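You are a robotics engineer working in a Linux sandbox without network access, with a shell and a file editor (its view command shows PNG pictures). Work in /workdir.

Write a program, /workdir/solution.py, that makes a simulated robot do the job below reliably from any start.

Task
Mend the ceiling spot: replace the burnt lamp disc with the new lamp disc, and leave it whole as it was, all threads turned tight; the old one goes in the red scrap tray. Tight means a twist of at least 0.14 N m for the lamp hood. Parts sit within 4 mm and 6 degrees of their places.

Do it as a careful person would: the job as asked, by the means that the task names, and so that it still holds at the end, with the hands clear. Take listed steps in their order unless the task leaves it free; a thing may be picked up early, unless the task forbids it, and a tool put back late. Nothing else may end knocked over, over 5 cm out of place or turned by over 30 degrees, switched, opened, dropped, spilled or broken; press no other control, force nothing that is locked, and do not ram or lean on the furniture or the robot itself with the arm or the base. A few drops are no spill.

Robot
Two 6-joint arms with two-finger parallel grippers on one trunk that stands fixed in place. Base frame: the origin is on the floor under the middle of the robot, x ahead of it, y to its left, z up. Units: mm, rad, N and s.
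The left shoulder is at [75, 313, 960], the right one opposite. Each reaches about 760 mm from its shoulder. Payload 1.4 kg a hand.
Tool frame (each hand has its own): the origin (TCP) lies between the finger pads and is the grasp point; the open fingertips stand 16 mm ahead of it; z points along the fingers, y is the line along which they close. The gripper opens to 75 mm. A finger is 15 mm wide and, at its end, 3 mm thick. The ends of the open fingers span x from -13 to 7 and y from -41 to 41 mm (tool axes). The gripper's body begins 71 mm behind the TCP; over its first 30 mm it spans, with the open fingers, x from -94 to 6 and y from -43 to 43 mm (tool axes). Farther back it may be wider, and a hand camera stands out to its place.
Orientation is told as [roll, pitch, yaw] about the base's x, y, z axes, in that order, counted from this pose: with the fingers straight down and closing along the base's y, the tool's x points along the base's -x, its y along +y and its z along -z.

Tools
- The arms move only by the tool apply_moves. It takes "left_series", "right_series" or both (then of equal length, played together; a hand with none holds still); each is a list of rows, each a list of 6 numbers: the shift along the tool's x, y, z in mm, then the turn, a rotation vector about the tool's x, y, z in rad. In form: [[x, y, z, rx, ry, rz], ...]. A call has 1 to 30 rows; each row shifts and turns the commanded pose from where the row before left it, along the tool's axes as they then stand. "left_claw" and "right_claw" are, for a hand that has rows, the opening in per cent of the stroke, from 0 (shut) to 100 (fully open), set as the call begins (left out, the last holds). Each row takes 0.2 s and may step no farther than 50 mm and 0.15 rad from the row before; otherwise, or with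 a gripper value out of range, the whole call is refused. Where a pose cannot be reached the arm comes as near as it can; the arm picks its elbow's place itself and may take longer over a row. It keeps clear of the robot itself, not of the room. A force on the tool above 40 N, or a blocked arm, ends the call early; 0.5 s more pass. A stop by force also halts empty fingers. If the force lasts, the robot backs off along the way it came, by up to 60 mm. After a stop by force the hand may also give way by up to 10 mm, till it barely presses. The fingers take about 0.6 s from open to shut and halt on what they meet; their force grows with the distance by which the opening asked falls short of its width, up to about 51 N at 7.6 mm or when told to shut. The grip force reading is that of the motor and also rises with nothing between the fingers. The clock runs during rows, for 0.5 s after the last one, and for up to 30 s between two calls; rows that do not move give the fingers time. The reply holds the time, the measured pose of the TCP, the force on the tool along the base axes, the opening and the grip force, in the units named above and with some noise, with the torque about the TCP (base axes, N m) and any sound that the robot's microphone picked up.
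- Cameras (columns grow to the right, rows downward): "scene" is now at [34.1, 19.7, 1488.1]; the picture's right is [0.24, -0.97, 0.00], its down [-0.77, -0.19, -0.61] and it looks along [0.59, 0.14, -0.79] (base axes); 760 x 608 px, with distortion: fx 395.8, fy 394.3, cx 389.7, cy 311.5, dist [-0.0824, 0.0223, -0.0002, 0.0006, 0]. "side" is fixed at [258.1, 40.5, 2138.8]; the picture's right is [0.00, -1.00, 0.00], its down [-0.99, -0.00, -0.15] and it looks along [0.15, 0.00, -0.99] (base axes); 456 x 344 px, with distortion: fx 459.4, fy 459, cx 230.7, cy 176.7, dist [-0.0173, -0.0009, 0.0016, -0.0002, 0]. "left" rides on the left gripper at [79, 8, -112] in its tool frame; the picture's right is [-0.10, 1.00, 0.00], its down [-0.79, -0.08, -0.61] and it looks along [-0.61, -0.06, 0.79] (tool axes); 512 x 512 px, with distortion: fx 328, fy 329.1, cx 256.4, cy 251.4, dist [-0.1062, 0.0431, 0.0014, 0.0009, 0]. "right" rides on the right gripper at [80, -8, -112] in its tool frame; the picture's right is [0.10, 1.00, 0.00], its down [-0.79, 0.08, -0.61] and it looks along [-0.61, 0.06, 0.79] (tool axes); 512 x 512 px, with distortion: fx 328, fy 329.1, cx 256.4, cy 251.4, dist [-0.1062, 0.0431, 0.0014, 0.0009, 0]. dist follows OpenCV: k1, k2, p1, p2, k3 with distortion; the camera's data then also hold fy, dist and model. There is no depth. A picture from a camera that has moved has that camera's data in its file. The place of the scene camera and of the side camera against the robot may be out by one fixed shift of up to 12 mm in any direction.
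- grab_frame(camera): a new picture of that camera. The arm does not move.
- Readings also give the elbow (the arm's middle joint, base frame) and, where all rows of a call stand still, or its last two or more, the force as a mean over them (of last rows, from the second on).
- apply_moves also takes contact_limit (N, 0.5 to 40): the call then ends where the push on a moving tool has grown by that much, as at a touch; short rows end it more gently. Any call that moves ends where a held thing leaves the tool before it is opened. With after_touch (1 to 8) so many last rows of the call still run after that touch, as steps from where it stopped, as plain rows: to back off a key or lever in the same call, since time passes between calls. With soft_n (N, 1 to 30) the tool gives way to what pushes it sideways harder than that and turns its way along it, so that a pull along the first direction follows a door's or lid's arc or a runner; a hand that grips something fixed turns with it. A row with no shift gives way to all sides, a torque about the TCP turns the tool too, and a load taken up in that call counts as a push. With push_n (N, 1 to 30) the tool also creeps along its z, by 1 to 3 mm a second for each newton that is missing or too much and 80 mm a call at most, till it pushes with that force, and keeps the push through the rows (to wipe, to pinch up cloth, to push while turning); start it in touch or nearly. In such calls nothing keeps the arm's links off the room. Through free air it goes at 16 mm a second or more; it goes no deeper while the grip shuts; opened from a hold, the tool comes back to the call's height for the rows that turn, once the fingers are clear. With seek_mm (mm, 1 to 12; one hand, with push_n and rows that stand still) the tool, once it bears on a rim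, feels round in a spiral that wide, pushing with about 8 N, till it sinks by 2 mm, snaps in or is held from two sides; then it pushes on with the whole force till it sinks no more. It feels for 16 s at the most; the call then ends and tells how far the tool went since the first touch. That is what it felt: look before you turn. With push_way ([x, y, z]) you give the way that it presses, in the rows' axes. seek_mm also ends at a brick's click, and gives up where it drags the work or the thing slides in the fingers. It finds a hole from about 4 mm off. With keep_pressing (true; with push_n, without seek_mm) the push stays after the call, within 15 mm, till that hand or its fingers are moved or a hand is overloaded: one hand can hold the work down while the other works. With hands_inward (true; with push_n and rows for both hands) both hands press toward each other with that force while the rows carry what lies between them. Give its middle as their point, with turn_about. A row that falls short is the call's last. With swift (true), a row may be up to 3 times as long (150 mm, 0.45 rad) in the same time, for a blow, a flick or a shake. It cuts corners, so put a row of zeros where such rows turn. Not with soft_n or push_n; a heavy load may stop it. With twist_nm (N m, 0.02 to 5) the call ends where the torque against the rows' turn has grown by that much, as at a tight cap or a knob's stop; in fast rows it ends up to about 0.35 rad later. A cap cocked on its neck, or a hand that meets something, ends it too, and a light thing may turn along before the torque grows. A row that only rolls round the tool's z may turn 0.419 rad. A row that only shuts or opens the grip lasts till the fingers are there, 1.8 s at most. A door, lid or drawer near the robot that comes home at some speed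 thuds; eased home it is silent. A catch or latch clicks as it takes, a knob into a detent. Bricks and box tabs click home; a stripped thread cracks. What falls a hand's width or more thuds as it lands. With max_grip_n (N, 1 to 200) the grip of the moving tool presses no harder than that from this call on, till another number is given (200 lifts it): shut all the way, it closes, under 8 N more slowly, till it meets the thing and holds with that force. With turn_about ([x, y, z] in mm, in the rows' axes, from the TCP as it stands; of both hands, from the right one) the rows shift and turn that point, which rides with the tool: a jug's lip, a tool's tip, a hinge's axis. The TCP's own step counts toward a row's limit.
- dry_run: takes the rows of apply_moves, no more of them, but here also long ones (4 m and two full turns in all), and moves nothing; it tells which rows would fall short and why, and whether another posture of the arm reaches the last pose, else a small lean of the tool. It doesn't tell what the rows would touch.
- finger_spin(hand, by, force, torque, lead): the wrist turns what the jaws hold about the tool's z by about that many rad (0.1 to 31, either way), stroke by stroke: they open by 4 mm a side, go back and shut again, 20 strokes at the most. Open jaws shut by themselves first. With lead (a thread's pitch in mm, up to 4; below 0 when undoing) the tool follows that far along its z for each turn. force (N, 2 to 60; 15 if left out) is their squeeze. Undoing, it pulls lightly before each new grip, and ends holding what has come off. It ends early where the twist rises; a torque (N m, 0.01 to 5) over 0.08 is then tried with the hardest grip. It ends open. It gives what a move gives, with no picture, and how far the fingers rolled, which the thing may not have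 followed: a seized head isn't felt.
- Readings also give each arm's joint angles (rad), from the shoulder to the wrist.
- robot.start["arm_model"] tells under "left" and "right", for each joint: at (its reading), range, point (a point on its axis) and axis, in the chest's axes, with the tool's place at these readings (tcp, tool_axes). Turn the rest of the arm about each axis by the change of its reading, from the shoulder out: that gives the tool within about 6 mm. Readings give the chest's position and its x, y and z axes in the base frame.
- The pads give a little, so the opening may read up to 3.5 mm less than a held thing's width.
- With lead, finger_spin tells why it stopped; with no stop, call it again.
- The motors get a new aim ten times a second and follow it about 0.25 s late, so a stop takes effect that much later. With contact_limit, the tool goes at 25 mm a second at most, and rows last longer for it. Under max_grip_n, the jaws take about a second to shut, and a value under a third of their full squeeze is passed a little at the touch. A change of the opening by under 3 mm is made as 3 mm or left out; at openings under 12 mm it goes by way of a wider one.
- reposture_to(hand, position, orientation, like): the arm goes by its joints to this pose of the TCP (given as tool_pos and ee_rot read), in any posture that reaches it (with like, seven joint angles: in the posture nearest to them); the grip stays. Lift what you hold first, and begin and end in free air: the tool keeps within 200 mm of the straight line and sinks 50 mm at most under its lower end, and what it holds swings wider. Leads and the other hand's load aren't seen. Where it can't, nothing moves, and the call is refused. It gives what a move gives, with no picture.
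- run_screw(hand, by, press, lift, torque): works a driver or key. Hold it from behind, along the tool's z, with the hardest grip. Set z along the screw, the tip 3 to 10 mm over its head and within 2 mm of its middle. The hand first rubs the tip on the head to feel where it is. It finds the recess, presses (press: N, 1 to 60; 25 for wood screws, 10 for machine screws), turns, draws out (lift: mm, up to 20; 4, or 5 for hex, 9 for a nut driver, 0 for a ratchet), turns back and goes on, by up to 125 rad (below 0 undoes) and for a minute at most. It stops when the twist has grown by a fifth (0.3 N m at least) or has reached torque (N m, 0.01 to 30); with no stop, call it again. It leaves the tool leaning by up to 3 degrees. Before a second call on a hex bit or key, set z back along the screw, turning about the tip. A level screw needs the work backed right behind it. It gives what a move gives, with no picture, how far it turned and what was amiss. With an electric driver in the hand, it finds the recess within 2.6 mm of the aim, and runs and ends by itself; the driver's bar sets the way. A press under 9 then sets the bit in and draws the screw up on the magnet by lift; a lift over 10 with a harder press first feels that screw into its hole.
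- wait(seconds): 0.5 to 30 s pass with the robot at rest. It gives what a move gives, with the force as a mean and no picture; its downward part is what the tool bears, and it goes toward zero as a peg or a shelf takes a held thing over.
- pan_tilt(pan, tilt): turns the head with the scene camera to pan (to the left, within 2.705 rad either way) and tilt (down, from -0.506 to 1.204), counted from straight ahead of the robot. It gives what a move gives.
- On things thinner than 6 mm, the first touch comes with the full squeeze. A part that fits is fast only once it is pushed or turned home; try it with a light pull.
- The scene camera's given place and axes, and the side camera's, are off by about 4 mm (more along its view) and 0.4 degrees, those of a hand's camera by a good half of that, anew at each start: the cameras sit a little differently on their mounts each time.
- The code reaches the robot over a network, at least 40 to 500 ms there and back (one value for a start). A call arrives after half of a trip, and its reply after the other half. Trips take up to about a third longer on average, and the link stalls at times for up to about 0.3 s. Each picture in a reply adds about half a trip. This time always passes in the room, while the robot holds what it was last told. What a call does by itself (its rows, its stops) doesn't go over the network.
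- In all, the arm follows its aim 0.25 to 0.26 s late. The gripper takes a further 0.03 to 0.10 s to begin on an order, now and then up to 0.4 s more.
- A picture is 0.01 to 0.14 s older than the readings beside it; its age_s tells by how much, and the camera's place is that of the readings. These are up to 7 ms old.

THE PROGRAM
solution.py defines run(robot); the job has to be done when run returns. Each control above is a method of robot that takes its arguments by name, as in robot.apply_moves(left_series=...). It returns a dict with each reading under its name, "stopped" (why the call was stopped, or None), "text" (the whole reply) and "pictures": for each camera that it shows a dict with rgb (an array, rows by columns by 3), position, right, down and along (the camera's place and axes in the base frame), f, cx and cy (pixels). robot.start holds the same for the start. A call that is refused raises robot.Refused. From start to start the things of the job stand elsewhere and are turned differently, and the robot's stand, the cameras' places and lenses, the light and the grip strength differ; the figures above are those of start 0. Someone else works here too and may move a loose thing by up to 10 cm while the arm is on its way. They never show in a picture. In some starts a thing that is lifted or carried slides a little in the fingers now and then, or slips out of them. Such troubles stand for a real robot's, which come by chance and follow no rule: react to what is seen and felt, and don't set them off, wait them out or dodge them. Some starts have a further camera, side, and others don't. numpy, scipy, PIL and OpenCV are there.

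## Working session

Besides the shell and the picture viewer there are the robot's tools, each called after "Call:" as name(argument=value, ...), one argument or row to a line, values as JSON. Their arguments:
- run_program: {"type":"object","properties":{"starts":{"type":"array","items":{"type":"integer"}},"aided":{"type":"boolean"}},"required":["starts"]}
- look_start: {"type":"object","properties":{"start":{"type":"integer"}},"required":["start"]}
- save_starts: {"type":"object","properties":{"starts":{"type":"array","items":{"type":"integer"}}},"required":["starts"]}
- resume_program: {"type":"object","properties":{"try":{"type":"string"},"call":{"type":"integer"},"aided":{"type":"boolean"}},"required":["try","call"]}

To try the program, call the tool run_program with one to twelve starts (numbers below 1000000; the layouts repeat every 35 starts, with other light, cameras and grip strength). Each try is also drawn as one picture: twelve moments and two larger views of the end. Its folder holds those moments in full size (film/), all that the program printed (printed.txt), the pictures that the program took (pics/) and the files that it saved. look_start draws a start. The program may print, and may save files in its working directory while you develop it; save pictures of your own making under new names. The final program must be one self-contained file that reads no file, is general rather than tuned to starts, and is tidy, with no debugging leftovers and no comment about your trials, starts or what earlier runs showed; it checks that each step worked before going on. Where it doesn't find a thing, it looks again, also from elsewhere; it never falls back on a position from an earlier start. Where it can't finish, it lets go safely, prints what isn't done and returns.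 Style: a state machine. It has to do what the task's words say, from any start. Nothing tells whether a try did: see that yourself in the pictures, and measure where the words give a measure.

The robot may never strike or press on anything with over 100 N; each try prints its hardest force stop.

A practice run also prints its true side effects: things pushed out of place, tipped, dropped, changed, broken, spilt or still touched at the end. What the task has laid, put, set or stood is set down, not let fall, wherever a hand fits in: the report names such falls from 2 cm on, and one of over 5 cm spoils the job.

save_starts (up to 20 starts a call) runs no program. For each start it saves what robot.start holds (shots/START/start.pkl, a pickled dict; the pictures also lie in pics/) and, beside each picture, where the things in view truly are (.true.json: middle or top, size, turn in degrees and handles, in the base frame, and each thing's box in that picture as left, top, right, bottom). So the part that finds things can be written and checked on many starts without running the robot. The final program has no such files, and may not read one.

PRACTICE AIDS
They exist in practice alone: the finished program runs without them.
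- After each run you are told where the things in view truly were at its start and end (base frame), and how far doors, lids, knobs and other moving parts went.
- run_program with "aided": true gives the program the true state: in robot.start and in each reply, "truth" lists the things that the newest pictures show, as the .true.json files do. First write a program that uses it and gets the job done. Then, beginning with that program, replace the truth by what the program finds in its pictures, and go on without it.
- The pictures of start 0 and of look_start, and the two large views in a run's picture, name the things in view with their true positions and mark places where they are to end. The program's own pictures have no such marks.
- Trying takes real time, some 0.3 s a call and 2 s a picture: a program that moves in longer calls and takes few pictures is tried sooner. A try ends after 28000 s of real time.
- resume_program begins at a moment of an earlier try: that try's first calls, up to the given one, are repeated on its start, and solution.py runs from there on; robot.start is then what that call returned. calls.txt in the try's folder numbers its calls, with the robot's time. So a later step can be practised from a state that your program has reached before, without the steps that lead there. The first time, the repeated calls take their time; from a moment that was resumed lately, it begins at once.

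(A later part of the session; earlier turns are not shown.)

```bash
cd /workdir/dev; cat p2c_parts.py p3_arm.py p4_room.py
```

```text
# ---------------------------------------------------------------- the lamp's parts

FLANGE = Shape([(45.15, 7.6, 1, "all"), (44.9, -0.2, 0, "near"), (29, 35.6, 0, "near")],
               solids=[(44.3, 0.5, 7), (28, 8, 38.5)])
NECK = Shape([(29, 39, 0, "all")], solids=[(24.5, 38, 50.8)])
PIN = Shape([(25, 51.2, 0, "all"), (5.4, 57.3, 0, "far"), (5.7, 52.3, 0, "near")], solids=[(4.5, 51, 56.5)])
DISC = Shape([(23.3, 12, 0, "all"), (15.05, 18, 0, "all"), (23.1, -0.2, 0, "near")],
             [(23.3, 1, 11)], [(22.6, 0.5, 11.5), (14.5, 11.5, 17.5)])
REFLECTOR = Shape([(23.3, 24, 0, "all"), (19.5, 24, 0, "all"), (23.3, 0, 0, "near")],
                  [(23.3, 1, 23)], [(22.8, 0.5, 23.5)])
LENS = Shape([(23.3, 16.9, 0, "all"), (19.5, 16.9, 0, "all"), (23.3, 6, 0, "near")],
             [(23.3, 7, 16)], [(17, 0.5, 6.5), (22.8, 6.5, 16.4)])
LOUVRE = Shape([(23.3, 15.8, -1, "far"), (23.3, 15.8, 0, "near"), (16, 15.8, -1, "all"), (23.3, 5.9, 0, "near")],
               [(23.3, 6.5, 15)], [(17, 0.5, 6.4), (22.8, 6.4, 15.2)])
HOOD = Shape([(28.1, 73, 0, "all"), (20.8, 73.1, -1, "all"), (20.8, 69.5, 0, "far"), (29, -0.1, 0, "all")],
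             [(29.1, 3, 70)], [(27.8, 0.5, 68.5)])
HOOD_TUBE = Shape([(28.6, 0, 0, "all"), (28.6, 73, 0, "all")], HOOD.walls, [(27.8, 0.5, 72.5)])
HOOD_GROOVES = Shape([(29.1, h, 0, "all") for h in range(4, 14)], solids=HOOD_TUBE.solids)
TRAY = Shape(solids=[(72, 0, 22)])
TRAY_SIZE, TRAY_FLOOR = np.array([120.0, 90.0]), 4.0
HOOD_TIGHT, HOOD_LOOSE, THREAD = 40.5, 45.0, 3 * 2 * np.pi
TABLE_GUESS = 740.0
HOVER = 22.0


class Part:
    """A piece of the lamp, or a pile of pieces that is carried as one.

    grip: where the fingertips take it, over its own foot.
    seat: where its foot belongs, over the base's foot.
    entry: the height of its foot at which it begins to slip over what is under it.
    stops: heights between these two at which its place is checked on the way down.
    slide: how far it may slide down in the fingers before it falls.
    body: where it was last seen.
    """

    def __init__(self, name, shape, height, grip, seat, entry, stops=(), width=46.6, weight=0.1):
        self.name, self.shape, self.height, self.width, self.weight = name, shape, height, width, weight
        self.grip, self.seat, self.entry, self.stops = grip, seat, entry, stops
        self.pieces, self.slide, self.body = [self], height - grip, None

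    def headroom(self):
        """How far the hand has to rise from its grip to be well clear of the part."""
        return self.height - self.grip + HOVER

    def hover(self):
        """How high over things the part is carried."""
        return self.slide + 12

    def grasp(self, body):
        """Where the fingertips belong; a lying part is taken a little under its axis."""
        return body.point(self.grip) - (0 if body.stands() else 7) * UP


def piled(pieces, floor):
    """The shape of pieces that sit on one another, counted from the height floor."""
    shapes = [piece.shape.covered() for piece in pieces[:-1]] + [pieces[-1].shape]
    return sum((shape.raised(piece.seat - floor) for piece, shape in zip(pieces, shapes)), Shape())


def pile(pieces):
    first, last = pieces[0], pieces[-1]
    if first is last:
        return first
    part = Part(" with ".join(piece.name for piece in pieces), piled(pieces, first.seat),
                last.seat + last.height - first.seat, first.grip, first.seat, first.entry,
                weight=sum(piece.weight for piece in pieces))
    part.pieces, part.slide = pieces, first.slide
    return part


# ---------------------------------------------------------------- arm control

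DEAD_BAND = np.array([5.0, 22.0, 14.0, 14.0, 11.0, 11.0]) / 1000
DRIFT = np.r_[[0.06] * 3, [0.00025] * 3, 0.005 * DEAD_BAND]
LEAST_STEP = np.array([1.0, 1.0, 1.0, 2.0, 2.0, 4.0]) / 1000
PLAY = np.array([3.2, 1.8, 0.7, 0.7, 2.0, 1.7]) / 1000
STIFFNESS = np.array([80.0, 80.0, 80.0, 10.0, 10.0, 10.0]) * 1000
OUT_OF_REACH = "out of reach"


class Trouble(Exception):
    """A step did not work out; the state machine decides what comes next."""


def eased(poses):
    """The poses after the first, with the last step split so that the arm slows down before it stops."""
    (p, R), (end_p, end_R) = poses[-2:]
    turn = rotvec(end_R @ R.T)
    shares = (0.55, 0.85) if np.linalg.norm(end_p - p) > 6 or np.linalg.norm(turn) > 0.03 else ()
    return poses[1:-1] + [(p + k * (end_p - p), rot(k * turn) @ R) for k in shares] + poses[-1:]


class Calibration:
    """Kalman filter for what lies between the motors' readings and the true hand and camera.

    State: joint offsets, joint flex under the hand's weight, the camera's shift and turn on
    its mount, and the foot of the upright thing that serves as the target.
    """

    def __init__(self, side):
        self.side = side
        self.x = np.zeros(21)
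        self.x[9:11] = 0.008, 0.005
        sigma = [0.012] * 3 + [0.045] * 3 + [0, 0.001, 0.002, 0.008, 0.008, 0] + [2.0] * 3 + [0.003] * 3 + [0] * 3
        self.P = np.diag(np.square(sigma))

    def weight_torque(self, q):
        points, axes, R = chain(self.side, q)
        return (np.cross(points[5] + 50 * R[:, 2] - points[:-1], -0.012 * UP) * axes).sum(1)

    def joint_error(self, q):
        return self.x[:6] + self.x[6:12] * self.weight_torque(q)

    def set_target(self, foot, across, height):
        self.x[18:] = foot
        self.P[18:], self.P[:, 18:] = 0, 0
        self.P[18:, 18:] = np.diag(np.square([across, across, height]))

    def sensitivity(self, q, eye, point):
        """How a thing that the camera sees at point shifts and turns with the state."""
        points, axes, R = chain(self.side, q)
        joints = np.vstack([np.cross(axes, point - points[:-1]).T, axes.T])
        mount = np.block([[R, np.cross(R.T, point - eye).T], [np.zeros((3, 3)), R]])
        return np.hstack([joints, joints * self.weight_torque(q), mount, -np.eye(6, 3)])

    def update(self, H, residual, noise, gate=40.0):
        S = H @ self.P @ H.T + noise
        if residual @ np.linalg.solve(S, residual) > gate:
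            return False
        gain = np.linalg.solve(S, H @ self.P).T
        self.x = self.x + gain @ residual
        self.P = self.P - gain @ S @ gain.T
        return True

    def observe(self, q, eye, body):
        residual = np.r_[self.x[18:] - body.foot, turn_onto(body.axis, UP)[:2]]
        noise = body.cov[:5, :5] + np.diag(np.square([0.5, 0.5, 0.5, 0.0015, 0.0015]))
        return self.update(self.sensitivity(q, eye, body.foot)[:5], residual, noise)


class Hold:
    """A part in the fingers: where it was taken, and its foot and axis in the tool's frame."""

    def __init__(self, part, body, p, R):
        self.part, self.origin = part, body.foot
        self.settle(body, p, R)

    def settle(self, body, p, R):
        self.foot, self.axis = R.T @ (body.foot - p), R.T @ body.axis

    def body(self, p, R):
        return Body(self.part.shape, p + R @ self.foot, R @ self.axis)

    def pose(self, foot, R):
        """The tool pose, turned about as R, that stands the part upright at foot."""
        R = rot(turn_onto(R @ self.axis, UP)) @ R
        return foot - R @ self.foot, R

    def lean(self):
        return float(np.arctan2(-self.axis[0], -self.axis[2]))

    def balls(self):
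        across = Body(self.part.shape, self.foot, self.axis).axes()[:2] * (self.part.width / 2 - 6)
        rims = [self.foot + h * self.axis + heading(a)[:2] @ across
                for a in np.arange(6) * np.pi / 3 for h in (6 - self.part.slide, self.part.height - 6)]
        return np.c_[rims, np.full(len(rims), 7.0)]


class Arm:
    """One arm, driven joint by joint so that friction and play can be allowed for.

    Poses given to it and taken from it are true ones, by its calibration.
    mishaps: poses where a step went wrong.
    """

    def __init__(self, robot, side):
        self.robot, self.side = robot, side
        self.cal, self.calibrated, self.hold, self.wood = Calibration(side), False, None, None
        self.band, self.shift, self.mishaps = DEAD_BAND.copy(), np.zeros(3), []
        self.way, self.slack, self.load, self.trim = np.zeros((4, 6))
        self.doubt = np.diag(np.r_[[1.5] * 3, [0.004] * 3, 0.25 * DEAD_BAND] ** 2)
        self.read(robot.start)
        self.aim = self.motors.copy()

    def read(self, reply):
        roll, pitch, yaw = reply[self.side + "_ee_rot"]
        self.read_R = rot(UP * yaw) @ rot(EY * pitch) @ rot(EX * roll) @ DOWN
        self.read_p = np.array(reply[self.side + "_tool_pos"], float)
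        self.motors = inverse(self.side, self.read_p, self.read_R)
        self.gap = reply[self.side + "_finger_gap"]
        self.force = np.array(reply.get(self.side + "_mean force", reply[self.side + "_ft_force"]))
        self.torque = np.array(reply[self.side + "_ft_torque"])

    def joints(self):
        return self.motors + self.slack + self.cal.joint_error(self.motors)

    def pose(self):
        p, R = forward(self.side, self.joints())
        return p + self.shift, R

    def margin(self, p, R):
        """How far (rad) a pose stays inside the joints' usable range."""
        q = inverse(self.side, p - self.shift, R)
        return float(min((q - JOINT_LOW).min(), (JOINT_HIGH - q).min()))

    def stretch(self, p, R):
        """How far (rad) the elbow is straighter than is good for small moves."""
        return max(0.0, 1.25 - inverse(self.side, p - self.shift, R)[2])

    def dislike(self, p, R):
        return sum(np.exp(-(np.linalg.norm(p - at) / 70) ** 2 - np.sum(rotvec(R @ turned.T) ** 2) / 0.25**2)
                   for at, turned in self.mishaps)

    def forearm(self, p, R):
        """Balls (tool frame) round the wrist and forearm for a pose."""
        elbow, wrist = chain(self.side, inverse(self.side, p - self.shift, R))[0][2:4] + self.shift
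        return np.c_[(np.linspace(wrist, elbow + 40 * UP, 4)[:3] - p) @ R, np.full(3, 45.0)]

    def bearing(self, point):
        d = point - SHOULDER[self.side]
        return float(np.arctan2(d[1], d[0]))

    def rest(self, out):
        """A point this far from the shoulder in the direction in which the arm is parked."""
        return SHOULDER[self.side] + out * heading(PARK_YAW[self.side])

    def place(self, point):
        p, R = self.pose()
        return p + R @ point

    def held(self):
        return self.hold.body(*self.pose())

    def balls(self):
        return np.vstack([hand_balls(self.gap)] + ([self.hold.balls()] if self.hold else []))

    def look(self):
        view = View(self.robot.grab_frame(camera=self.side)["pictures"][self.side])
        p, R = self.pose()
        view.eye = p + R @ (self.read_R.T @ (view.eye - self.read_p) + self.cal.x[12:15])
        view.axes = view.axes @ (R @ rot(self.cal.x[15:18]) @ self.read_R.T).T
        view.blockers += [hand_blocks(p, R, self.gap), PLATE]
        view.wood, view.deepest_shade = self.wood, -2.2
        return view

    def send(self, aims, **options):
        """Plays joint aims as rows. Gives the reason if the robot did not carry them out."""
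        rows, (p, R) = [], forward(self.side, self.aim)
        for start, end in zip([self.aim] + aims, aims):
            goal_p, goal_R = forward(self.side, end)
            n = int(max(np.linalg.norm(goal_p - p) / 46, np.linalg.norm(rotvec(R.T @ goal_R)) / 0.14)) + 1
            for k in range(1, n + 1):
                next_p, next_R = forward(self.side, start + (end - start) * k / n)
                rows.append(np.r_[R.T @ (next_p - p), rotvec(R.T @ next_R)].tolist())
                p, R = next_p, next_R
        self.aim = aims[-1]
        for part in np.array_split(rows, -(-len(rows) // 30)):
            reply = self.robot.apply_moves(**{self.side + "_series": part.tolist()}, **options)
            self.read(reply)
            if reply["stopped"] or OUT_OF_REACH in reply["text"]:
                self.aim, self.way, self.load = self.motors.copy(), np.zeros(6), np.zeros(6)
                self.doubt += np.diag(100 * DRIFT**2)
                return reply["stopped"] or OUT_OF_REACH
        return None

    def follow(self, poses, press=0.0, touching=False):
        """Leads the hand through poses, pressing down (N). Each joint is aimed ahead by its friction and play."""
        before, lag = self.motors, self.aim - self.motors - self.load
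        motors, slack, way, run, aims = before, self.slack, self.way, np.zeros(6), []
        lift = (self.hold.part.weight if self.hold else 0) - press
        for p, R in poses:
            q = inverse(self.side, p - self.shift, R)
            if (q < JOINT_LOW - 0.09).any() or (q > JOINT_HIGH + 0.06).any():
                raise Trouble("a pose is out of the %s arm's reach" % self.side)
            step = q - self.cal.joint_error(q) - motors - slack
            moving = np.abs(step) > LEAST_STEP
            run = np.where(moving & (np.sign(step) != way), 0, run) + moving * np.abs(step)
            way = np.where(moving, np.sign(step), way)
            motors = np.where(moving, motors + slack + step + PLAY * way, motors)
            slack = np.where(moving, -PLAY * way, slack)
            self.trim = np.where(way == self.way, self.trim, 0)
            lag = np.where(moving, way * self.band + self.trim, lag)
            load = lift * jacobian(self.side, q)[2] / STIFFNESS
            aims.append(motors + lag + load)
        self.way, self.load = way, load
        stopped = self.send(aims + aims[-1:])
        self.slack = np.where(run > 0.02, slack, np.clip(self.slack + before - self.motors, -PLAY, PLAY))
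        if stopped == OUT_OF_REACH:
            self.mishaps += 2 * [self.pose(), poses[-1]]
            passed = np.abs(np.array(aims) - self.motors).max(1).argmin()
            self.send(aims[:passed][::-1] + [before] * 2)
        if stopped:
            raise Trouble("the %s arm was stopped: %s" % (self.side, stopped))
        self.doubt += np.diag(DRIFT**2 * (1 + 2 * press + 20 * min(np.abs(self.motors - before).max(), 1.0)))
        if not press and not touching:
            self.learn_friction(run > 0.5 * self.band + 0.002, aims[-1] - aims[max(-len(aims), -2)])

    def learn_friction(self, ran, speed):
        """Kalman step, by the joints that ran, for where the commanded pose truly lies and how far they trail it."""
        to_joints = np.linalg.inv(jacobian(self.side, self.motors))
        scatter = 1.5**2 * to_joints[:, :3] @ to_joints[:, :3].T + np.diag((0.35 * DEAD_BAND) ** 2 + (0.1 * speed) ** 2)
        H = np.c_[to_joints, np.diag(self.way)][ran]
        gain = self.doubt @ H.T @ np.linalg.inv(H @ self.doubt @ H.T + scatter[np.ix_(ran, ran)])
        change = gain @ self.excess_lag()[ran]
        self.aim = self.aim - to_joints @ change[:6]
        self.band = np.clip(self.band + change[6:], 0.4 * DEAD_BAND, 2 * DEAD_BAND)
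        self.doubt = self.doubt - gain @ H @ self.doubt
        self.trim = self.trim + 0.45 * ran * (self.excess_lag() - self.trim)

    def excess_lag(self):
        return self.aim - self.motors - self.load - self.way * self.band

    def route(self, waypoints, step, turn):
        poses, (p, R) = [], self.pose()
        for goal_p, goal_R in waypoints:
            w = rotvec(goal_R @ R.T)
            n = int(max(np.linalg.norm(goal_p - p) / step, np.linalg.norm(w) / turn)) + 1
            poses += [(p + (goal_p - p) * k / n, rot(w * k / n) @ R) for k in range(1, n + 1)]
            p, R = goal_p, goal_R
        return poses

    def move(self, *waypoints, step=28.0, turn=0.1, touching=False):
        self.follow(eased([self.pose()] + self.route(waypoints, step, turn)), touching=touching)

    def rise(self, height, step=12.0):
        p, R = self.pose()
        self.move((p + height * UP, R), step=step)

    def glide(self, point, goal, touching=False, upright=False):
        """Lowers a point of the tool's frame to a goal, sideways first. The hand turns with the arm's swing,
        so that the joints which would only make tiny steps stay still; upright also rights what it holds."""
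        p, R = self.pose()
        now = p + R @ point
        tilt = turn_onto(R @ self.hold.axis, UP) if upright else np.zeros(3)
        if 0.014 < np.linalg.norm(tilt) < 0.12:
            R = rot(0.7 * tilt) @ R
        R = rot(UP * (self.bearing(goal) - self.bearing(now))) @ R
        early = at_height(goal, now[2] + (goal[2] - now[2]) * 0.4)
        step = max(3.0, (now[2] - goal[2]) / 4)
        self.follow(self.route([(early - R @ point, R), (goal - R @ point, R)], step, 0.1), touching=touching)

    def claw(self, opening):
        before = self.motors
        stopped = self.send([self.aim], **{self.side + "_claw": min(100.0, 100 * opening / OPEN)})
        self.slack = np.clip(self.slack + before - self.motors, -PLAY, PLAY)
        if stopped:
            raise Trouble("the %s arm was stopped: %s" % (self.side, stopped))


# ---------------------------------------------------------------- the table

def distance_inside(mask, step):
    return step * cv2.distanceTransform(np.pad(mask, 1).astype(np.uint8), cv2.DIST_L2, 5)[1:-1, 1:-1]


def is_white(view, body, radius, height):
    """Whether a ring on the body is brighter and cooler than the table round it."""
    change = view.usual_tint(view.ring(body, radius, height)) - view.usual_tint(view.ring(body, radius + 18, 0))
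    return change[0] > 0.12 and -0.7 < change[2] < -0.06 and change[1] > -0.3


def envelope(body):
    """An upright shape round a body that stands or lies."""
    if body.stands():
        return body
    return Body(Shape(solids=[(body.shape.radius() + 10, 0, body.highest() - body.lowest())]),
                at_height(body.middle(), body.lowest()))


def on_table(view, body):
    """Whether there is mostly bare table round the body."""
    body = envelope(body)
    around = view.ring(body, body.shape.radius() + 12, 0)
    return len(around) > 5 and view.is_wood(around).mean() > 0.5


def shown_share(view, body):
    body = envelope(body)
    return len(view.ring(body, body.shape.radius(), body.shape.top() + 1)) / 36


class Tray:
    """The red tray, found as the rectangle that covers most red and least of anything else."""

    STEP = 2.0

    def __init__(self, view, centre, reach):
        points = grid(centre + 11 * UP, reach + 80, reach + 80, self.STEP)
        seen, tint = view.shows(points), view.tint(points)
        lit = seen & (tint[..., 0] >= np.percentile(tint[seen][:, 0], 60))
        red = seen & (tint[..., 1] > np.median(tint[lit][:, 1]) + 0.33)
        red = cv2.morphologyEx(np.uint8(red), cv2.MORPH_CLOSE, np.ones((5, 5)))
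        cv2.drawContours(red, cv2.findContours(red, cv2.RETR_EXTERNAL, cv2.CHAIN_APPROX_SIMPLE)[0], -1, 1, cv2.FILLED)
        votes = np.where(seen, 2.0 * red - 1, 0).astype(np.float32)
        cells, yaws = grid(np.zeros(3), 80, 80, self.STEP), np.arange(0, np.pi, np.pi / 24)
        covers = [self.inset(cells, yaw) > 0 for yaw in yaws]
        scores = np.array([cv2.filter2D(votes, -1, np.float32(c / c.sum()), borderType=cv2.BORDER_CONSTANT)
                           for c in covers])
        best = np.unravel_index(scores.argmax(), scores.shape)
        near = np.linalg.norm(points - points[best[1:]], axis=-1) < 25
        k, i, j = np.nonzero((scores > scores[best] - 0.02) & near)
        self.yaw = np.angle(np.exp(2j * yaws[k]).sum()) / 2
        self.body = Body(TRAY, at_height(points[i, j].mean(0), centre[2]), quality=float(scores[best]))

    def holds_disc(self, view):
        def inside(view, body):
            floor = view.usual_tint(view.ring(body, 31, 0))
            return (self.inset(body.foot - self.body.foot, self.yaw) > 15
                    and view.usual_tint(view.ring(body, 17, 12))[1] < floor[1] - 0.15)

        body = view.search(DISC, self.body.point(TRAY_FLOOR), 45, inside)
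        return bool(body and body.quality > 0.45)

    @staticmethod
    def inset(offset, yaw):
        """How far a point, given from the tray's middle, lies inside its rim."""
        return (TRAY_SIZE / 2 - np.abs(offset @ rot(UP * yaw))[..., :2]).min(-1)


class Room:
    """Where the table is bare and what stands up from it, from one picture of the scene camera.

    What stands up is taken to rise from its outline as a slope for the hand, as a wall for the forearm.
    """

    STEP, SLOPE, WALL, TALLEST = 4.0, 2.2, 12.0, 285.0

    def __init__(self, view, table, known):
        self.table = table
        self.points = grid(np.array([500.0, 60.0, table]), 400, 600, self.STEP)
        view.blockers = [PLATE] + known
        seen, wood = view.shows(self.points), view.is_wood(self.points)
        lit = view.tint(self.points)[..., 0] > view.wood[0] - 0.6
        self.bare = distance_inside(cv2.medianBlur(np.uint8(seen & wood), 3), self.STEP)
        self.strange = cv2.morphologyEx(np.uint8(seen & ~wood), cv2.MORPH_OPEN, np.ones((5, 5)))
        tall = cv2.morphologyEx(np.uint8(seen & ~wood & lit), cv2.MORPH_OPEN, np.ones((3, 3)))
        tall = cv2.morphologyEx(tall, cv2.MORPH_CLOSE, np.ones((9, 9))) & (self.points[..., 0] > 215)
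        outside = distance_inside(np.pad(1 - tall, 40, "edge"), self.STEP)[40:-40, 40:-40]
        self.depth = distance_inside(tall, self.STEP) - outside

    def lookup(self, layer, points):
        cell = np.rint((points - self.points[0, 0])[..., :2] / self.STEP).astype(int)
        cell = cell.clip(0, np.array(layer.shape) - 1)
        return layer[cell[..., 0], cell[..., 1]]

    def small_things(self):
        """The places of patches of a part's size that are neither table nor a known body."""
        _, _, stats, middles = cv2.connectedComponentsWithStats(self.strange)
        small = stats[:, 2:4].max(1) * self.STEP < 150
        return [self.points[int(i), int(j)] for j, i in middles[small]]

    def near_table(self, point):
        return bool((self.bare[np.linalg.norm((self.points - point)[..., :2], axis=-1) < 90] > 8).any())

    def clearance(self, balls, p, R, bodies):
        """The least distance of balls in the tool's frame from the robot, the bodies and all else."""
        X, radius = p + balls[:, :3] @ R.T, balls[:, 3]
        height = X[:, 2] - self.table
        slope = np.where(balls[:, 2] < -150, self.WALL, self.SLOPE)
        steep = (height - slope * self.lookup(self.depth, X)) / np.hypot(1, slope)
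        gaps = [np.maximum(steep, height - self.TALLEST), np.where(balls[:, 2] < -60, height, np.inf)]
        mirrored = np.c_[X[:, 0], np.abs(X[:, 1]), X[:, 2]]
        gaps.append(np.linalg.norm((mirrored - PLATE_CORNER).clip(0), axis=1))
        gaps.append(np.linalg.norm(mirrored - np.c_[[SHOULDER["left"][:2]] * len(X), X[:, 2].clip(max=960)], axis=1) - 55)
        for body in bodies:
            Y = (X - body.foot) @ body.axes().T
            for r, low, high in body.shape.solids:
                out = np.c_[np.hypot(Y[:, 0], Y[:, 1]) - r, np.maximum(Y[:, 2] - high, low - Y[:, 2])]
                gaps.append(np.linalg.norm(out.clip(0), axis=1))
        return float((np.min(gaps, 0) - radius).min())
```

```bash
cd /workdir/dev; cat p5_plan.py; sed -n 1,300p p6_job.py
```

```text
# ---------------------------------------------------------------- planning

LEANS = (0.26, 0.4, 0.1, 0.55, -0.05, 0.68, -0.2, 0.8, -0.35, -0.5)
TURNS = sorted(np.arange(-8, 9) * 0.2, key=abs)

Carry = namedtuple("Carry", "cost arm lean_from yaw_from lean_to yaw_to goal")
Sweep = namedtuple("Sweep", "cost arm lean yaw low high")
NO_CARRY = Carry(np.inf, None, 0, 0, 0, 0, None)


class Site:
    """Where a part is taken or left: its foot there, the headroom it needs, and what belongs to the place."""

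    def __init__(self, kind, foot, rise, own=None, long_side=None, turns=TURNS):
        self.kind, self.foot, self.rise, self.own = kind, foot, rise, own
        self.long_side, self.turns, self.stances = long_side, turns, {}


class Planner:
    """Chooses arms, hand attitudes, free places and paths that keep clear of everything."""

    def __init__(self, room, arms, bodies):
        self.room, self.arms, self.bodies = room, arms, bodies

    def others(self, *own):
        return [body for body in self.bodies if body not in own]

    def gap(self, arm, p, R, balls, bodies):
        parked = [Body(PARKED_HAND, other.rest(240)) for other in self.arms if other is not arm]
        return self.room.clearance(np.vstack([balls, arm.forearm(p, R)]), p, R, bodies + parked)

    def strain(self, arm, p, R, balls, bodies):
        """0 for a pose with room to spare, more near a limit, infinite beyond one."""
        spare = arm.margin(p, R)
        gap = self.gap(arm, p, R, balls, bodies) if spare > 0 else 0
        return max(0, 1 - spare / 0.15) ** 2 + 2 * max(0, 1 - gap / 25) ** 2 if gap > 3 else np.inf

    @staticmethod
    def hidden_share(p, R, points):
        """How much of some points the robot's plate hides from the hand's camera."""
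        return PLATE.hides(points, p + R @ CAMERA, 4.0).mean()

    def stance(self, arm, part, site, lean):
        """The cost and yaw of the best way to hold a part at a site with this arm and lean."""
        if (arm, lean) not in site.stances:
            balls, bodies, best = hand_balls(OPEN), self.others(site.own), (np.inf, 0.0)
            top = grid(site.foot + part.height * UP, 18, 18, 9).reshape(-1, 3)
            for turn in site.turns:
                yaw = arm.bearing(site.foot) + turn
                cost = 0.4 * turn**2 + (0 if site.long_side is None else 0.5 * np.cos(yaw - site.long_side) ** 2)
                p, R = grip_pose(site.foot + part.grip * UP, yaw, lean)
                cost += arm.dislike(p, R) + (4 if site.kind == "base" else 2) * arm.stretch(p, R) ** 2
                cost += 3 * self.hidden_share(p, R, top) ** 2 + 2 * self.hidden_share(p + site.rise * UP, R, top) ** 2
                for height in (site.rise, 0, site.rise / 2):
                    cost += self.strain(arm, p + height * UP, R, balls, bodies) / 2 if cost < best[0] else 0
                best = min(best, (cost, yaw))
            site.stances[arm, lean] = best
        return site.stances[arm, lean]

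    @staticmethod
    def effort(arm, lean):
        return 4 * (lean - LEANS[0]) ** 2 + 0.5 * (not arm.calibrated)

    def direct(self, part, start, goal):
        best = NO_CARRY
        for arm, lean in itertools.product(self.arms, LEANS):
            cost = self.effort(arm, lean) + (60 * max(0, lean - 0.55) ** 2 if goal.kind == "base" else 0)
            if cost < best.cost:
                first, yaw_from = self.stance(arm, part, start, lean)
                second, yaw_to = self.stance(arm, part, goal, lean) if cost + first < best.cost else (np.inf, 0)
                if cost + first + second < best.cost:
                    best = Carry(cost + first + second, arm, lean, yaw_from, lean, yaw_to, goal)
        return best

    def free_sites(self, part, near):
        """Bare places on the table with their costs, the roomy and near ones first."""
        points, bare = self.room.points[::3, ::3], self.room.bare[::3, ::3] - part.width / 2
        reach = np.min([np.linalg.norm((points - s)[..., :2], axis=-1) for s in SHOULDER.values()], 0)
        usable = (bare > 14) & (reach < 600)
        points = points[usable]
        costs = 3 * (1 - bare[usable] / 55).clip(0) ** 2 + np.linalg.norm((points - near)[:, :2], axis=1) / 400
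        taken = []
        for k in costs.argsort():
            if all(span(points[k], other) > 30 for other in taken):
                taken.append(points[k])
                yield costs[k], Site("table", points[k], part.headroom(), turns=(0, -0.5, 0.5, -1, 1))

    def carry(self, part, start, goal=None):
        """The next carry toward goal: straight there, or to a free place if it has to change hands or grip."""
        best = self.direct(part, start, goal) if goal else NO_CARRY
        for cost, site in self.free_sites(part, (start.foot + (goal or start).foot) / 2):
            cost += 1.5 if goal else 0
            if cost >= best.cost:
                break
            leg = self.direct(part, start, site)
            if goal and cost + leg.cost < best.cost:
                cost += self.direct(part, site, goal).cost
            if cost + leg.cost < best.cost:
                best = leg._replace(cost=cost + leg.cost)
        if best.arm is None:
            raise Trouble("no arm can carry the %s" % part.name)
        return best

    def righting(self, part):
        """A carry that tips a lying part up on to its foot, or else lays it where that is easier."""
        body, best = part.body, NO_CARRY
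        grasp, goals = part.grasp(body) - part.grip * UP, []
        for cost, site in itertools.islice(self.free_sites(part, grasp), 30):
            stood = Site("table", site.foot, 40, turns=(0, -0.7, 0.7, -1.3, 1.3))
            laid = Site("table", at_height(site.foot, grasp[2]), 50, turns=(-1.3, 1.3))
            far = min(span(site.foot, shoulder) for shoulder in SHOULDER.values()) / 200
            goals += [(cost, stood, np.pi / 2), (cost + 1.5, stood, np.pi / 2 - 0.3), (cost + 5 + far, laid, 0)]
        goals.sort(key=lambda goal: goal[0])
        for arm, sense, lean in itertools.product(self.arms, (1, -1), np.arange(-0.75, 1.0, 0.11)):
            along = sense * body.axis @ rot(UP * arm.bearing(grasp))
            start = Site("table", grasp, 60, body, turns=[np.arctan2(along[1], along[0])])
            first, yaw_from = self.stance(arm, part, start, lean)
            for cost, site, tip in goals:
                cost += first + 0.5 * (not arm.calibrated)
                if cost >= best.cost:
                    break
                second, yaw_to = self.stance(arm, part, site, lean + sense * tip)
                if cost + second < best.cost:
                    best = Carry(cost + second, arm, lean, yaw_from, lean + sense * tip, yaw_to, site)
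        if best.arm is None:
            raise Trouble("no arm can stand the %s up" % part.name)
        return best

    def resting_place(self, arm):
        """A free site for the part that an arm holds and the hand's orientation there, or None."""
        part, lean, best = arm.hold.part, arm.hold.lean(), (np.inf, None, 0.0)
        for cost, site in self.free_sites(part, self.bodies[0].foot):
            if cost >= best[0]:
                break
            strain, yaw = self.stance(arm, part, site, lean)
            if cost + strain < best[0]:
                best = (cost + strain, site, yaw)
        return best[1] and (best[1], attitude(best[2], lean))

    def sweep(self, part, site):
        """The arm, lean and range of yaw for turning a part about its axis."""
        best, balls, bodies = Sweep(np.inf, None, 0, 0, 0, 0), hand_balls(OPEN), self.others(site.own)
        for arm, lean in itertools.product(self.arms, LEANS):
            cost, yaw = self.stance(arm, part, site, lean)
            cost += self.effort(arm, lean)
            if cost >= best.cost:
                continue
            ends = []
            for step in (-0.1, 0.1):
                end = yaw
                while abs(end + step - arm.bearing(site.foot)) < 1.35 and self.strain(
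                        arm, *grip_pose(site.foot + part.grip * UP, end + step, lean), balls, bodies) < 1:
                    end += step
                ends.append(end)
            cost += 2.6 / max(ends[1] - ends[0], 1e-3) - 1
            if cost < best.cost and ends[1] - ends[0] > 0.7:
                best = Sweep(cost, arm, lean, yaw, *ends)
        if best.arm is None:
            raise Trouble("no arm can turn the %s" % part.name)
        return best

    def vantage(self, arm, point, turn, lean, distances=(200, 240, 290, 350)):
        """A pose from which the hand's camera sees a point past the fingers, or None."""
        R = attitude(arm.bearing(point) + turn, lean)
        for distance, angle in itertools.product(distances, (0.4, 0.7)):
            p = point - R @ (CAMERA + distance * np.array([-np.sin(angle), 0, np.cos(angle)]))
            flaw = arm.dislike(p, R) + self.hidden_share(p, R, grid(point, 20, 20, 20).reshape(-1, 3))
            if p[2] > point[2] + 50 and flaw < 0.6 and self.strain(arm, p, R, hand_balls(OPEN), self.bodies) < 0.6:
                return p, R
        return None

    def path(self, arm, goal_p, goal_R):
        """Waypoints to a pose: the shortest way round or over what stands between."""
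        (p, R), balls, best = arm.pose(), arm.balls(), (np.inf, None)
        half = rot(UP * (facing(goal_R) - facing(R)) / 2)
        middle_R = rot(rotvec(half.T @ goal_R @ (half @ R).T) / 2) @ half @ R
        ends = [(arm.margin(*pose), self.gap(arm, *pose, balls, self.bodies)) for pose in ((p, R), (goal_p, goal_R))]
        least_spare, least_gap = np.minimum(np.min(ends, 0) - [0.02, 3], [0, 5])
        top = max(p[2], goal_p[2])
        for height, pull in itertools.product(((p[2] + goal_p[2]) / 2, top, top + 40, top + 90, top + 140),
                                              (0, 50, 110, -50)):
            waypoints = [(at_height(q, height) - pull * unit(level(q - SHOULDER[arm.side])), turned)
                         for q, turned in ((p, R), ((p + goal_p) / 2, middle_R), (goal_p, goal_R))
                         if q[2] < height - 1 or turned is middle_R] + [(goal_p, goal_R)]
            poses = arm.route(waypoints, 20, 0.15)
            cost = np.linalg.norm(np.diff([p] + [q for q, _ in waypoints], axis=0), axis=1).sum() / 100
            for pose in poses:
                if cost < best[0]:
                    gap = self.gap(arm, *pose, balls, self.bodies)
                    blocked = gap < least_gap or arm.margin(*pose) < least_spare
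                    cost += np.inf if blocked else 2 * max(0, 1 - gap / 30) ** 2 + 0.2 * arm.dislike(*pose)
            if cost < best[0]:
                best = (cost, waypoints)
        if best[1] is None:
            raise Trouble("no clear path for the %s arm" % arm.side)
        return best[1]


# ---------------------------------------------------------------- the job

HEAD_POSES = ((0.15, 1.0), (0.7, 0.9), (-0.45, 0.9))
TOUR = ((0, 0.3), (0, 0.05), (-0.9, 0.1), (-0.8, 0.5), (-0.4, 0.7), (0, 0.55), (0.4, 0.7), (0.8, 0.5), (0.9, 0.1))
NUDGES = ((0, 0), (0, 0), (-1.2, 0), (1.2, 0), (0, 0), (0, -1.2), (0, 1.2), (-2.2, 0), (0, 0), (2.2, 0))
LIGHT_PRESS, FIRM_PRESS = 10.0, 25.0
TIGHT_TWIST, LEAST_TWIST = 0.25, 0.17
MOST_TROUBLES = 16

Seating = namedtuple("Seating", "evidence rise good under part body")


class Job:
    """The state machine. Each state is a method that returns the next state.

    mounted: the pieces on the base, from below. crooked: the part on top of them, if it does not sit well.
    loose: the parts that stand on the table. leads: places to look at first for what is missing.
    """

    def __init__(self, robot):
        self.robot = robot
        self.arms = [Arm(robot, side) for side in SHOULDER]
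        self.burnt, self.new = (Part(name, DISC, 18, 3, 52, 58) for name in ("burnt disc", "new disc"))
        self.optics = [Part("reflector", REFLECTOR, 24, 5, 64, 70), Part("lens", LENS, 17, 8.5, 82, 88),
                       Part("louvre", LOUVRE, 16, 8.5, 93, 99)]
        self.hood = Part("hood", HOOD, 73, 40, HOOD_TIGHT, 109, (97, 76, 57), width=58, weight=0.45)
        self.piles = [pile(self.optics[i:j]) for i, j in itertools.combinations(range(4), 2)]
        self.singles = [self.hood, self.new, self.burnt]
        self.mounted, self.wanted = ([disc, *self.optics, self.hood] for disc in (self.burnt, self.new))
        self.loose, self.leads, self.false_leads = [], [], []
        self.thread, self.tight, self.scrapped, self.crooked, self.unsure = THREAD, False, False, None, False
        self.table, self.scene_shift, self.seen_close = TABLE_GUESS, np.zeros(3), False
        self.spot = self.tray = self.overview = self.head_pose = self.planner = None
        self.nudges = itertools.cycle(NUDGES)

    def run(self):
        state, troubles = self.survey, 0
        while state:
            try:
                state = state()
            except (Trouble, self.robot.Refused) as trouble:
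                print("Trouble in %s: %s" % (state.__name__, trouble))
                troubles += 1
                state = self.recover if troubles < MOST_TROUBLES else self.give_up

    # ------------------------------------------------------------ states

    def survey(self):
        """Takes the arms out of the head's view and finds everything anew."""
        self.park()
        expected, self.loose, self.tray, self.overview = self.loose, [], None, None
        for pose in HEAD_POSES:
            view = self.head_view(pose)
            if not self.overview and self.find_spot(view):
                self.overview, self.head_pose = view, pose
            if self.overview:
                view.wood = self.overview.table_tint(self.spot)
                view.blockers += self.standing()
                self.find_again(view, expected)
                self.find_anew(view, expected + self.singles, np.array([430, 60, self.table]), 430)
                if self.tray and not any(map(self.lacks, expected + self.singles)):
                    break
        self.leads += [part.body.foot for part in expected if part not in self.loose]
        if not self.overview:
            raise Trouble("the spot is not in sight")
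        self.map_room()
        return self.decide

    def decide(self):
        if not any(arm.calibrated for arm in self.arms):
            return self.learn_arm
        if self.unsure:
            return self.inspect
        if self.anything_missing():
            return self.search
        self.leads = []
        if self.hood in self.loose and not self.hood.body.stands():
            return self.stand_up
        if self.crooked or self.mounted != self.wanted[:len(self.mounted)]:
            return self.unscrew if self.thread > 0 else self.take_off
        if not self.scrapped:
            return self.scrap
        if self.mounted != self.wanted:
            return self.put_on
        return self.finish if self.tight else self.tighten

    def learn_arm(self):
        arm = self.planner.sweep(self.hood, self.site_of(self.hood)).arm
        self.calibrate(arm, self.spot, 12, 4)
        self.table = arm.cal.x[20]
        self.place_spot(arm.cal.x[18:], close=True)
        return self.survey

    def inspect(self):
        """Finds out what is on the base and how it sits."""
        view = self.look_at(self.spot.point(60), (200, 240, 290))
        if not view:
            raise Trouble("no hand can look at the spot")
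        base = self.see_base(view, None, 22)
        order = [self.new if self.scrapped else self.burnt, *self.optics, self.hood]
        bare = Seating(view.refine(Body(self.stack([]), base.foot), base, (2, 2, 0.006)).evidence, 0, True, [], None, None)
        fits = [self.measure(view, order[:order.index(p.pieces[0])], p) for p in (order[0], *self.piles, self.hood)]
        top = max([bare] + [fit for fit in fits if fit.rise > -5], key=lambda fit: fit.evidence)
        self.mounted, self.crooked = top.under + (top.part.pieces if top.part else []), None
        if not top.good:
            self.crooked, top.part.body = top.part, top.body
        if top.part is not self.hood or abs(top.rise) > 1.5:
            self.set_thread(self.thread_at(self.hood.seat + top.rise) if top.part is self.hood else 0)
            self.tight = False
        self.loose = [part for part in self.loose if not set(part.pieces) & set(self.mounted)]
        self.place_spot(self.spot.foot, close=True)
        self.unsure = False
        return self.survey

    def search(self):
        """Looks with the hands' cameras for what the head has not found."""
        last, visited = self.leads[-1] if self.leads else self.spot.foot, []
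        things = [place for place in self.planner.room.small_things() if span(place, last) < 300]
        around = grid(np.array([400, 60, self.table]), 150, 300, 150).reshape(-1, 3)
        for place in (p for places in (things, self.leads, around) for p in sorted(places, key=lambda p: span(p, last))):
            if self.planner.room.near_table(place) and all(span(place, other) > 50 for other in visited):
                visited.append(place)
                view = self.look_at(at_height(place, self.table), (260, 300, 350))
                if view:
                    view.blockers += self.standing()
                    self.find_anew(view, self.piles + self.singles, at_height(place, self.table), 170)
                    self.find_lying_hood(view, at_height(place, self.table), 110)
                    self.map_room()
            if not self.anything_missing():
                self.park()
                return self.decide
        if self.hood in self.loose and self.hood.body.stands() and any(map(self.lacks, self.optics)):
            self.leads.append(self.hood.body.foot)
            self.carry(self.hood, None)
        raise Trouble("not found: " + ", ".join([piece.name for piece in self.missing()] or ["the tray"]))

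    def stand_up(self):
        """Puts a toppled hood back on its foot, which is the end with the grooves."""
        hood, view = self.hood, self.look_at(self.hood.body.middle(), (200, 240, 290))
        body = view and view.find(Body(HOOD_TUBE, hood.body.foot, hood.body.axis), 22, hood.body.spread(22))
        if not body or body.quality < GOOD_FIT:
            self.lose(hood)
        ends = [Body(HOOD_GROOVES, body.foot, body.axis), Body(HOOD_GROOVES, body.point(hood.height), -body.axis)]
        self.place_part(hood, max(ends, key=view.edginess))
        plan = self.planner.righting(hood)
        self.park(but=plan.arm)
        self.pick(plan.arm, hood, plan.yaw_from, plan.lean_from)
        plan.arm.rise(35)
        R = attitude(plan.yaw_to, plan.lean_to)
        held = plan.arm.hold.body(np.zeros(3), R)
        self.travel(plan.arm, (at_height(plan.goal.foot - held.middle(), self.table + 28 - held.lowest()), R))
        self.stand(plan.arm)
        return self.survey

    def unscrew(self):
        sweep = self.reach_hood()
        self.tight, stiff = False, True
        while self.thread > -0.7:
            yaw = self.grip_hood(sweep, sweep.low)
            if stiff:
                self.turn_hood(sweep, min(0.55, sweep.high - yaw), self.firm_press(sweep.arm))
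                stiff = False
            self.turn_hood(sweep, sweep.high - facing(sweep.arm.pose()[1]), LIGHT_PRESS)
            self.release_hood(sweep)
        self.set_thread(0)
        self.withdraw(sweep)
        return self.survey

    def take_off(self):
        tops = [part for part in self.piles + self.singles if part.pieces == self.mounted[-len(part.pieces):]]
        part = self.crooked or max(tops, key=lambda top: len(top.pieces))
        self.carry(part, self.tray_site() if part is self.burnt else None)
        return self.survey

    def scrap(self):
        self.carry(self.burnt, self.tray_site())
        return self.survey

    def put_on(self):
        part = next(part for part in self.loose if part.pieces[0] is self.wanted[len(self.mounted)])
        self.carry(part, self.base_site(part))
        return self.survey

    def tighten(self):
        """Runs the hood down under a light press, and pulls it tight in short turns under a firm one."""
        sweep = self.reach_hood()
        arm, idle, firm, pulled = sweep.arm, [], [], False
        while not pulled and self.thread < THREAD + 2.5 * np.pi:
            room = self.grip_hood(sweep, sweep.high) - sweep.low
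            free_run = min(THREAD - 1.3 - self.thread, room)
            if free_run > 0.2 and not firm:
                idle.append(self.turn_hood(sweep, -free_run, LIGHT_PRESS))
                room -= free_run
                if idle[-1] > self.running_twist(idle[:-1]) + 0.13:
                    firm.append(idle.pop())
            press = self.firm_press(arm) if room > 0.1 else 0
            while room > 0.1 and not pulled:
                firm.append(self.turn_hood(sweep, -0.11, press))
                room -= 0.11
                pulled = self.feels_tight(np.array(firm) - self.running_twist(idle))
            self.release_hood(sweep)
        self.withdraw(sweep)
        self.set_thread(THREAD)
        seating = self.measure(arm.look(), self.mounted[:-1], self.hood)
        self.tight = pulled and seating.good and seating.rise < 2
        if not self.tight:
            raise Trouble("the hood has not screwed down tight")
        return self.survey

    def finish(self):
        print("Done: the new disc is in, the hood is tight and the burnt disc lies in the tray.")
        return None

    def recover(self):
        """Takes the hands up from whatever they were at, and notes a part that has been lost."""
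        for arm in self.arms:
            if arm.pose()[0][2] > self.table + 230 and not arm.hold:
                continue
            self.unsure = True
            arm.mishaps.append(arm.pose())
            arm.follow([arm.pose()] * 3, touching=True)
            if arm.hold:
                self.leads += list(np.linspace(arm.hold.origin, arm.held().foot, 4))
                if abs(arm.gap - arm.hold.part.width) > 5:
                    arm.hold = None
                elif arm.hold.part.pieces[0] in self.mounted:
                    self.touch_down(arm, at_height(arm.held().foot, self.table + arm.hold.part.seat))
                    arm.hold = None
            if not arm.hold:
                arm.claw(OPEN)
            self.lift_clear(arm)
        return self.put_aside

    def put_aside(self):
        """Sets down, by touch, whatever is still in the fingers."""
        for arm in self.arms:
            if arm.hold:
                part, place = arm.hold.part, self.bare_place(arm)
                if not place:
                    self.park()
                    place = self.bare_place(arm)
                if not place:
                    raise Trouble("there is no free place for the %s" % part.name)
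                self.travel(arm, arm.hold.pose(place[0].foot + 40 * UP, place[1]))
                self.stand(arm)
                if part in self.piles:
                    self.loose.remove(part)
                    self.leads.append(part.body.foot)
        return self.survey

    def give_up(self):
        for step in (self.recover, self.put_aside, self.stand_holds, self.park):
            try:
                if self.planner:
                    step()
            except (Trouble, self.robot.Refused) as trouble:
                print("Trouble while letting go: %s" % trouble)
        open_steps = [] if self.scrapped else ["the burnt disc is not in the tray"]
        open_steps += ["the %s is not in place" % piece.name for piece in self.wanted if piece not in self.mounted]
        open_steps += ["the %s sits crooked" % self.crooked.name] if self.crooked else []
        open_steps += [] if self.tight else ["the hood is not tightened"]
        print("Not done: " + "; ".join(open_steps or ["the last look at the table"]))
        return None

    # ------------------------------------------------------------ what is where

    def missing(self):
        parts = self.loose + [arm.hold.part for arm in self.arms if arm.hold] + [self.burnt] * self.scrapped
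        known = self.mounted + [piece for part in parts for piece in part.pieces]
        return [piece for piece in self.singles + self.optics if piece not in known]

    def lacks(self, part):
        return set(part.pieces) <= set(self.missing())

    def anything_missing(self):
        return bool(self.missing()) or not (self.tray or self.scrapped)

    def standing(self):
        return [self.spot] + [part.body for part in self.loose]

    def bodies(self):
        return self.standing() + ([self.tray.body] if self.tray else [])

    def stack(self, pieces):
        """The shape of the base with these pieces on it; None stands for pieces that are not known."""
        if pieces is None:
            return FLANGE + Shape(solids=[(29, 38, 118)])
        if self.hood in pieces:
            return FLANGE + HOOD.raised(self.hood.seat)
        return FLANGE + NECK + (piled(pieces, 0) if pieces else PIN)

    def under(self, part):
        return self.mounted[:self.mounted.index(part.pieces[0])]

    def set_thread(self, angle):
        self.thread = angle
        self.hood.seat = float(np.interp(angle, (0, THREAD), (HOOD_LOOSE, HOOD_TIGHT)))

    @staticmethod
    def thread_at(height):
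```

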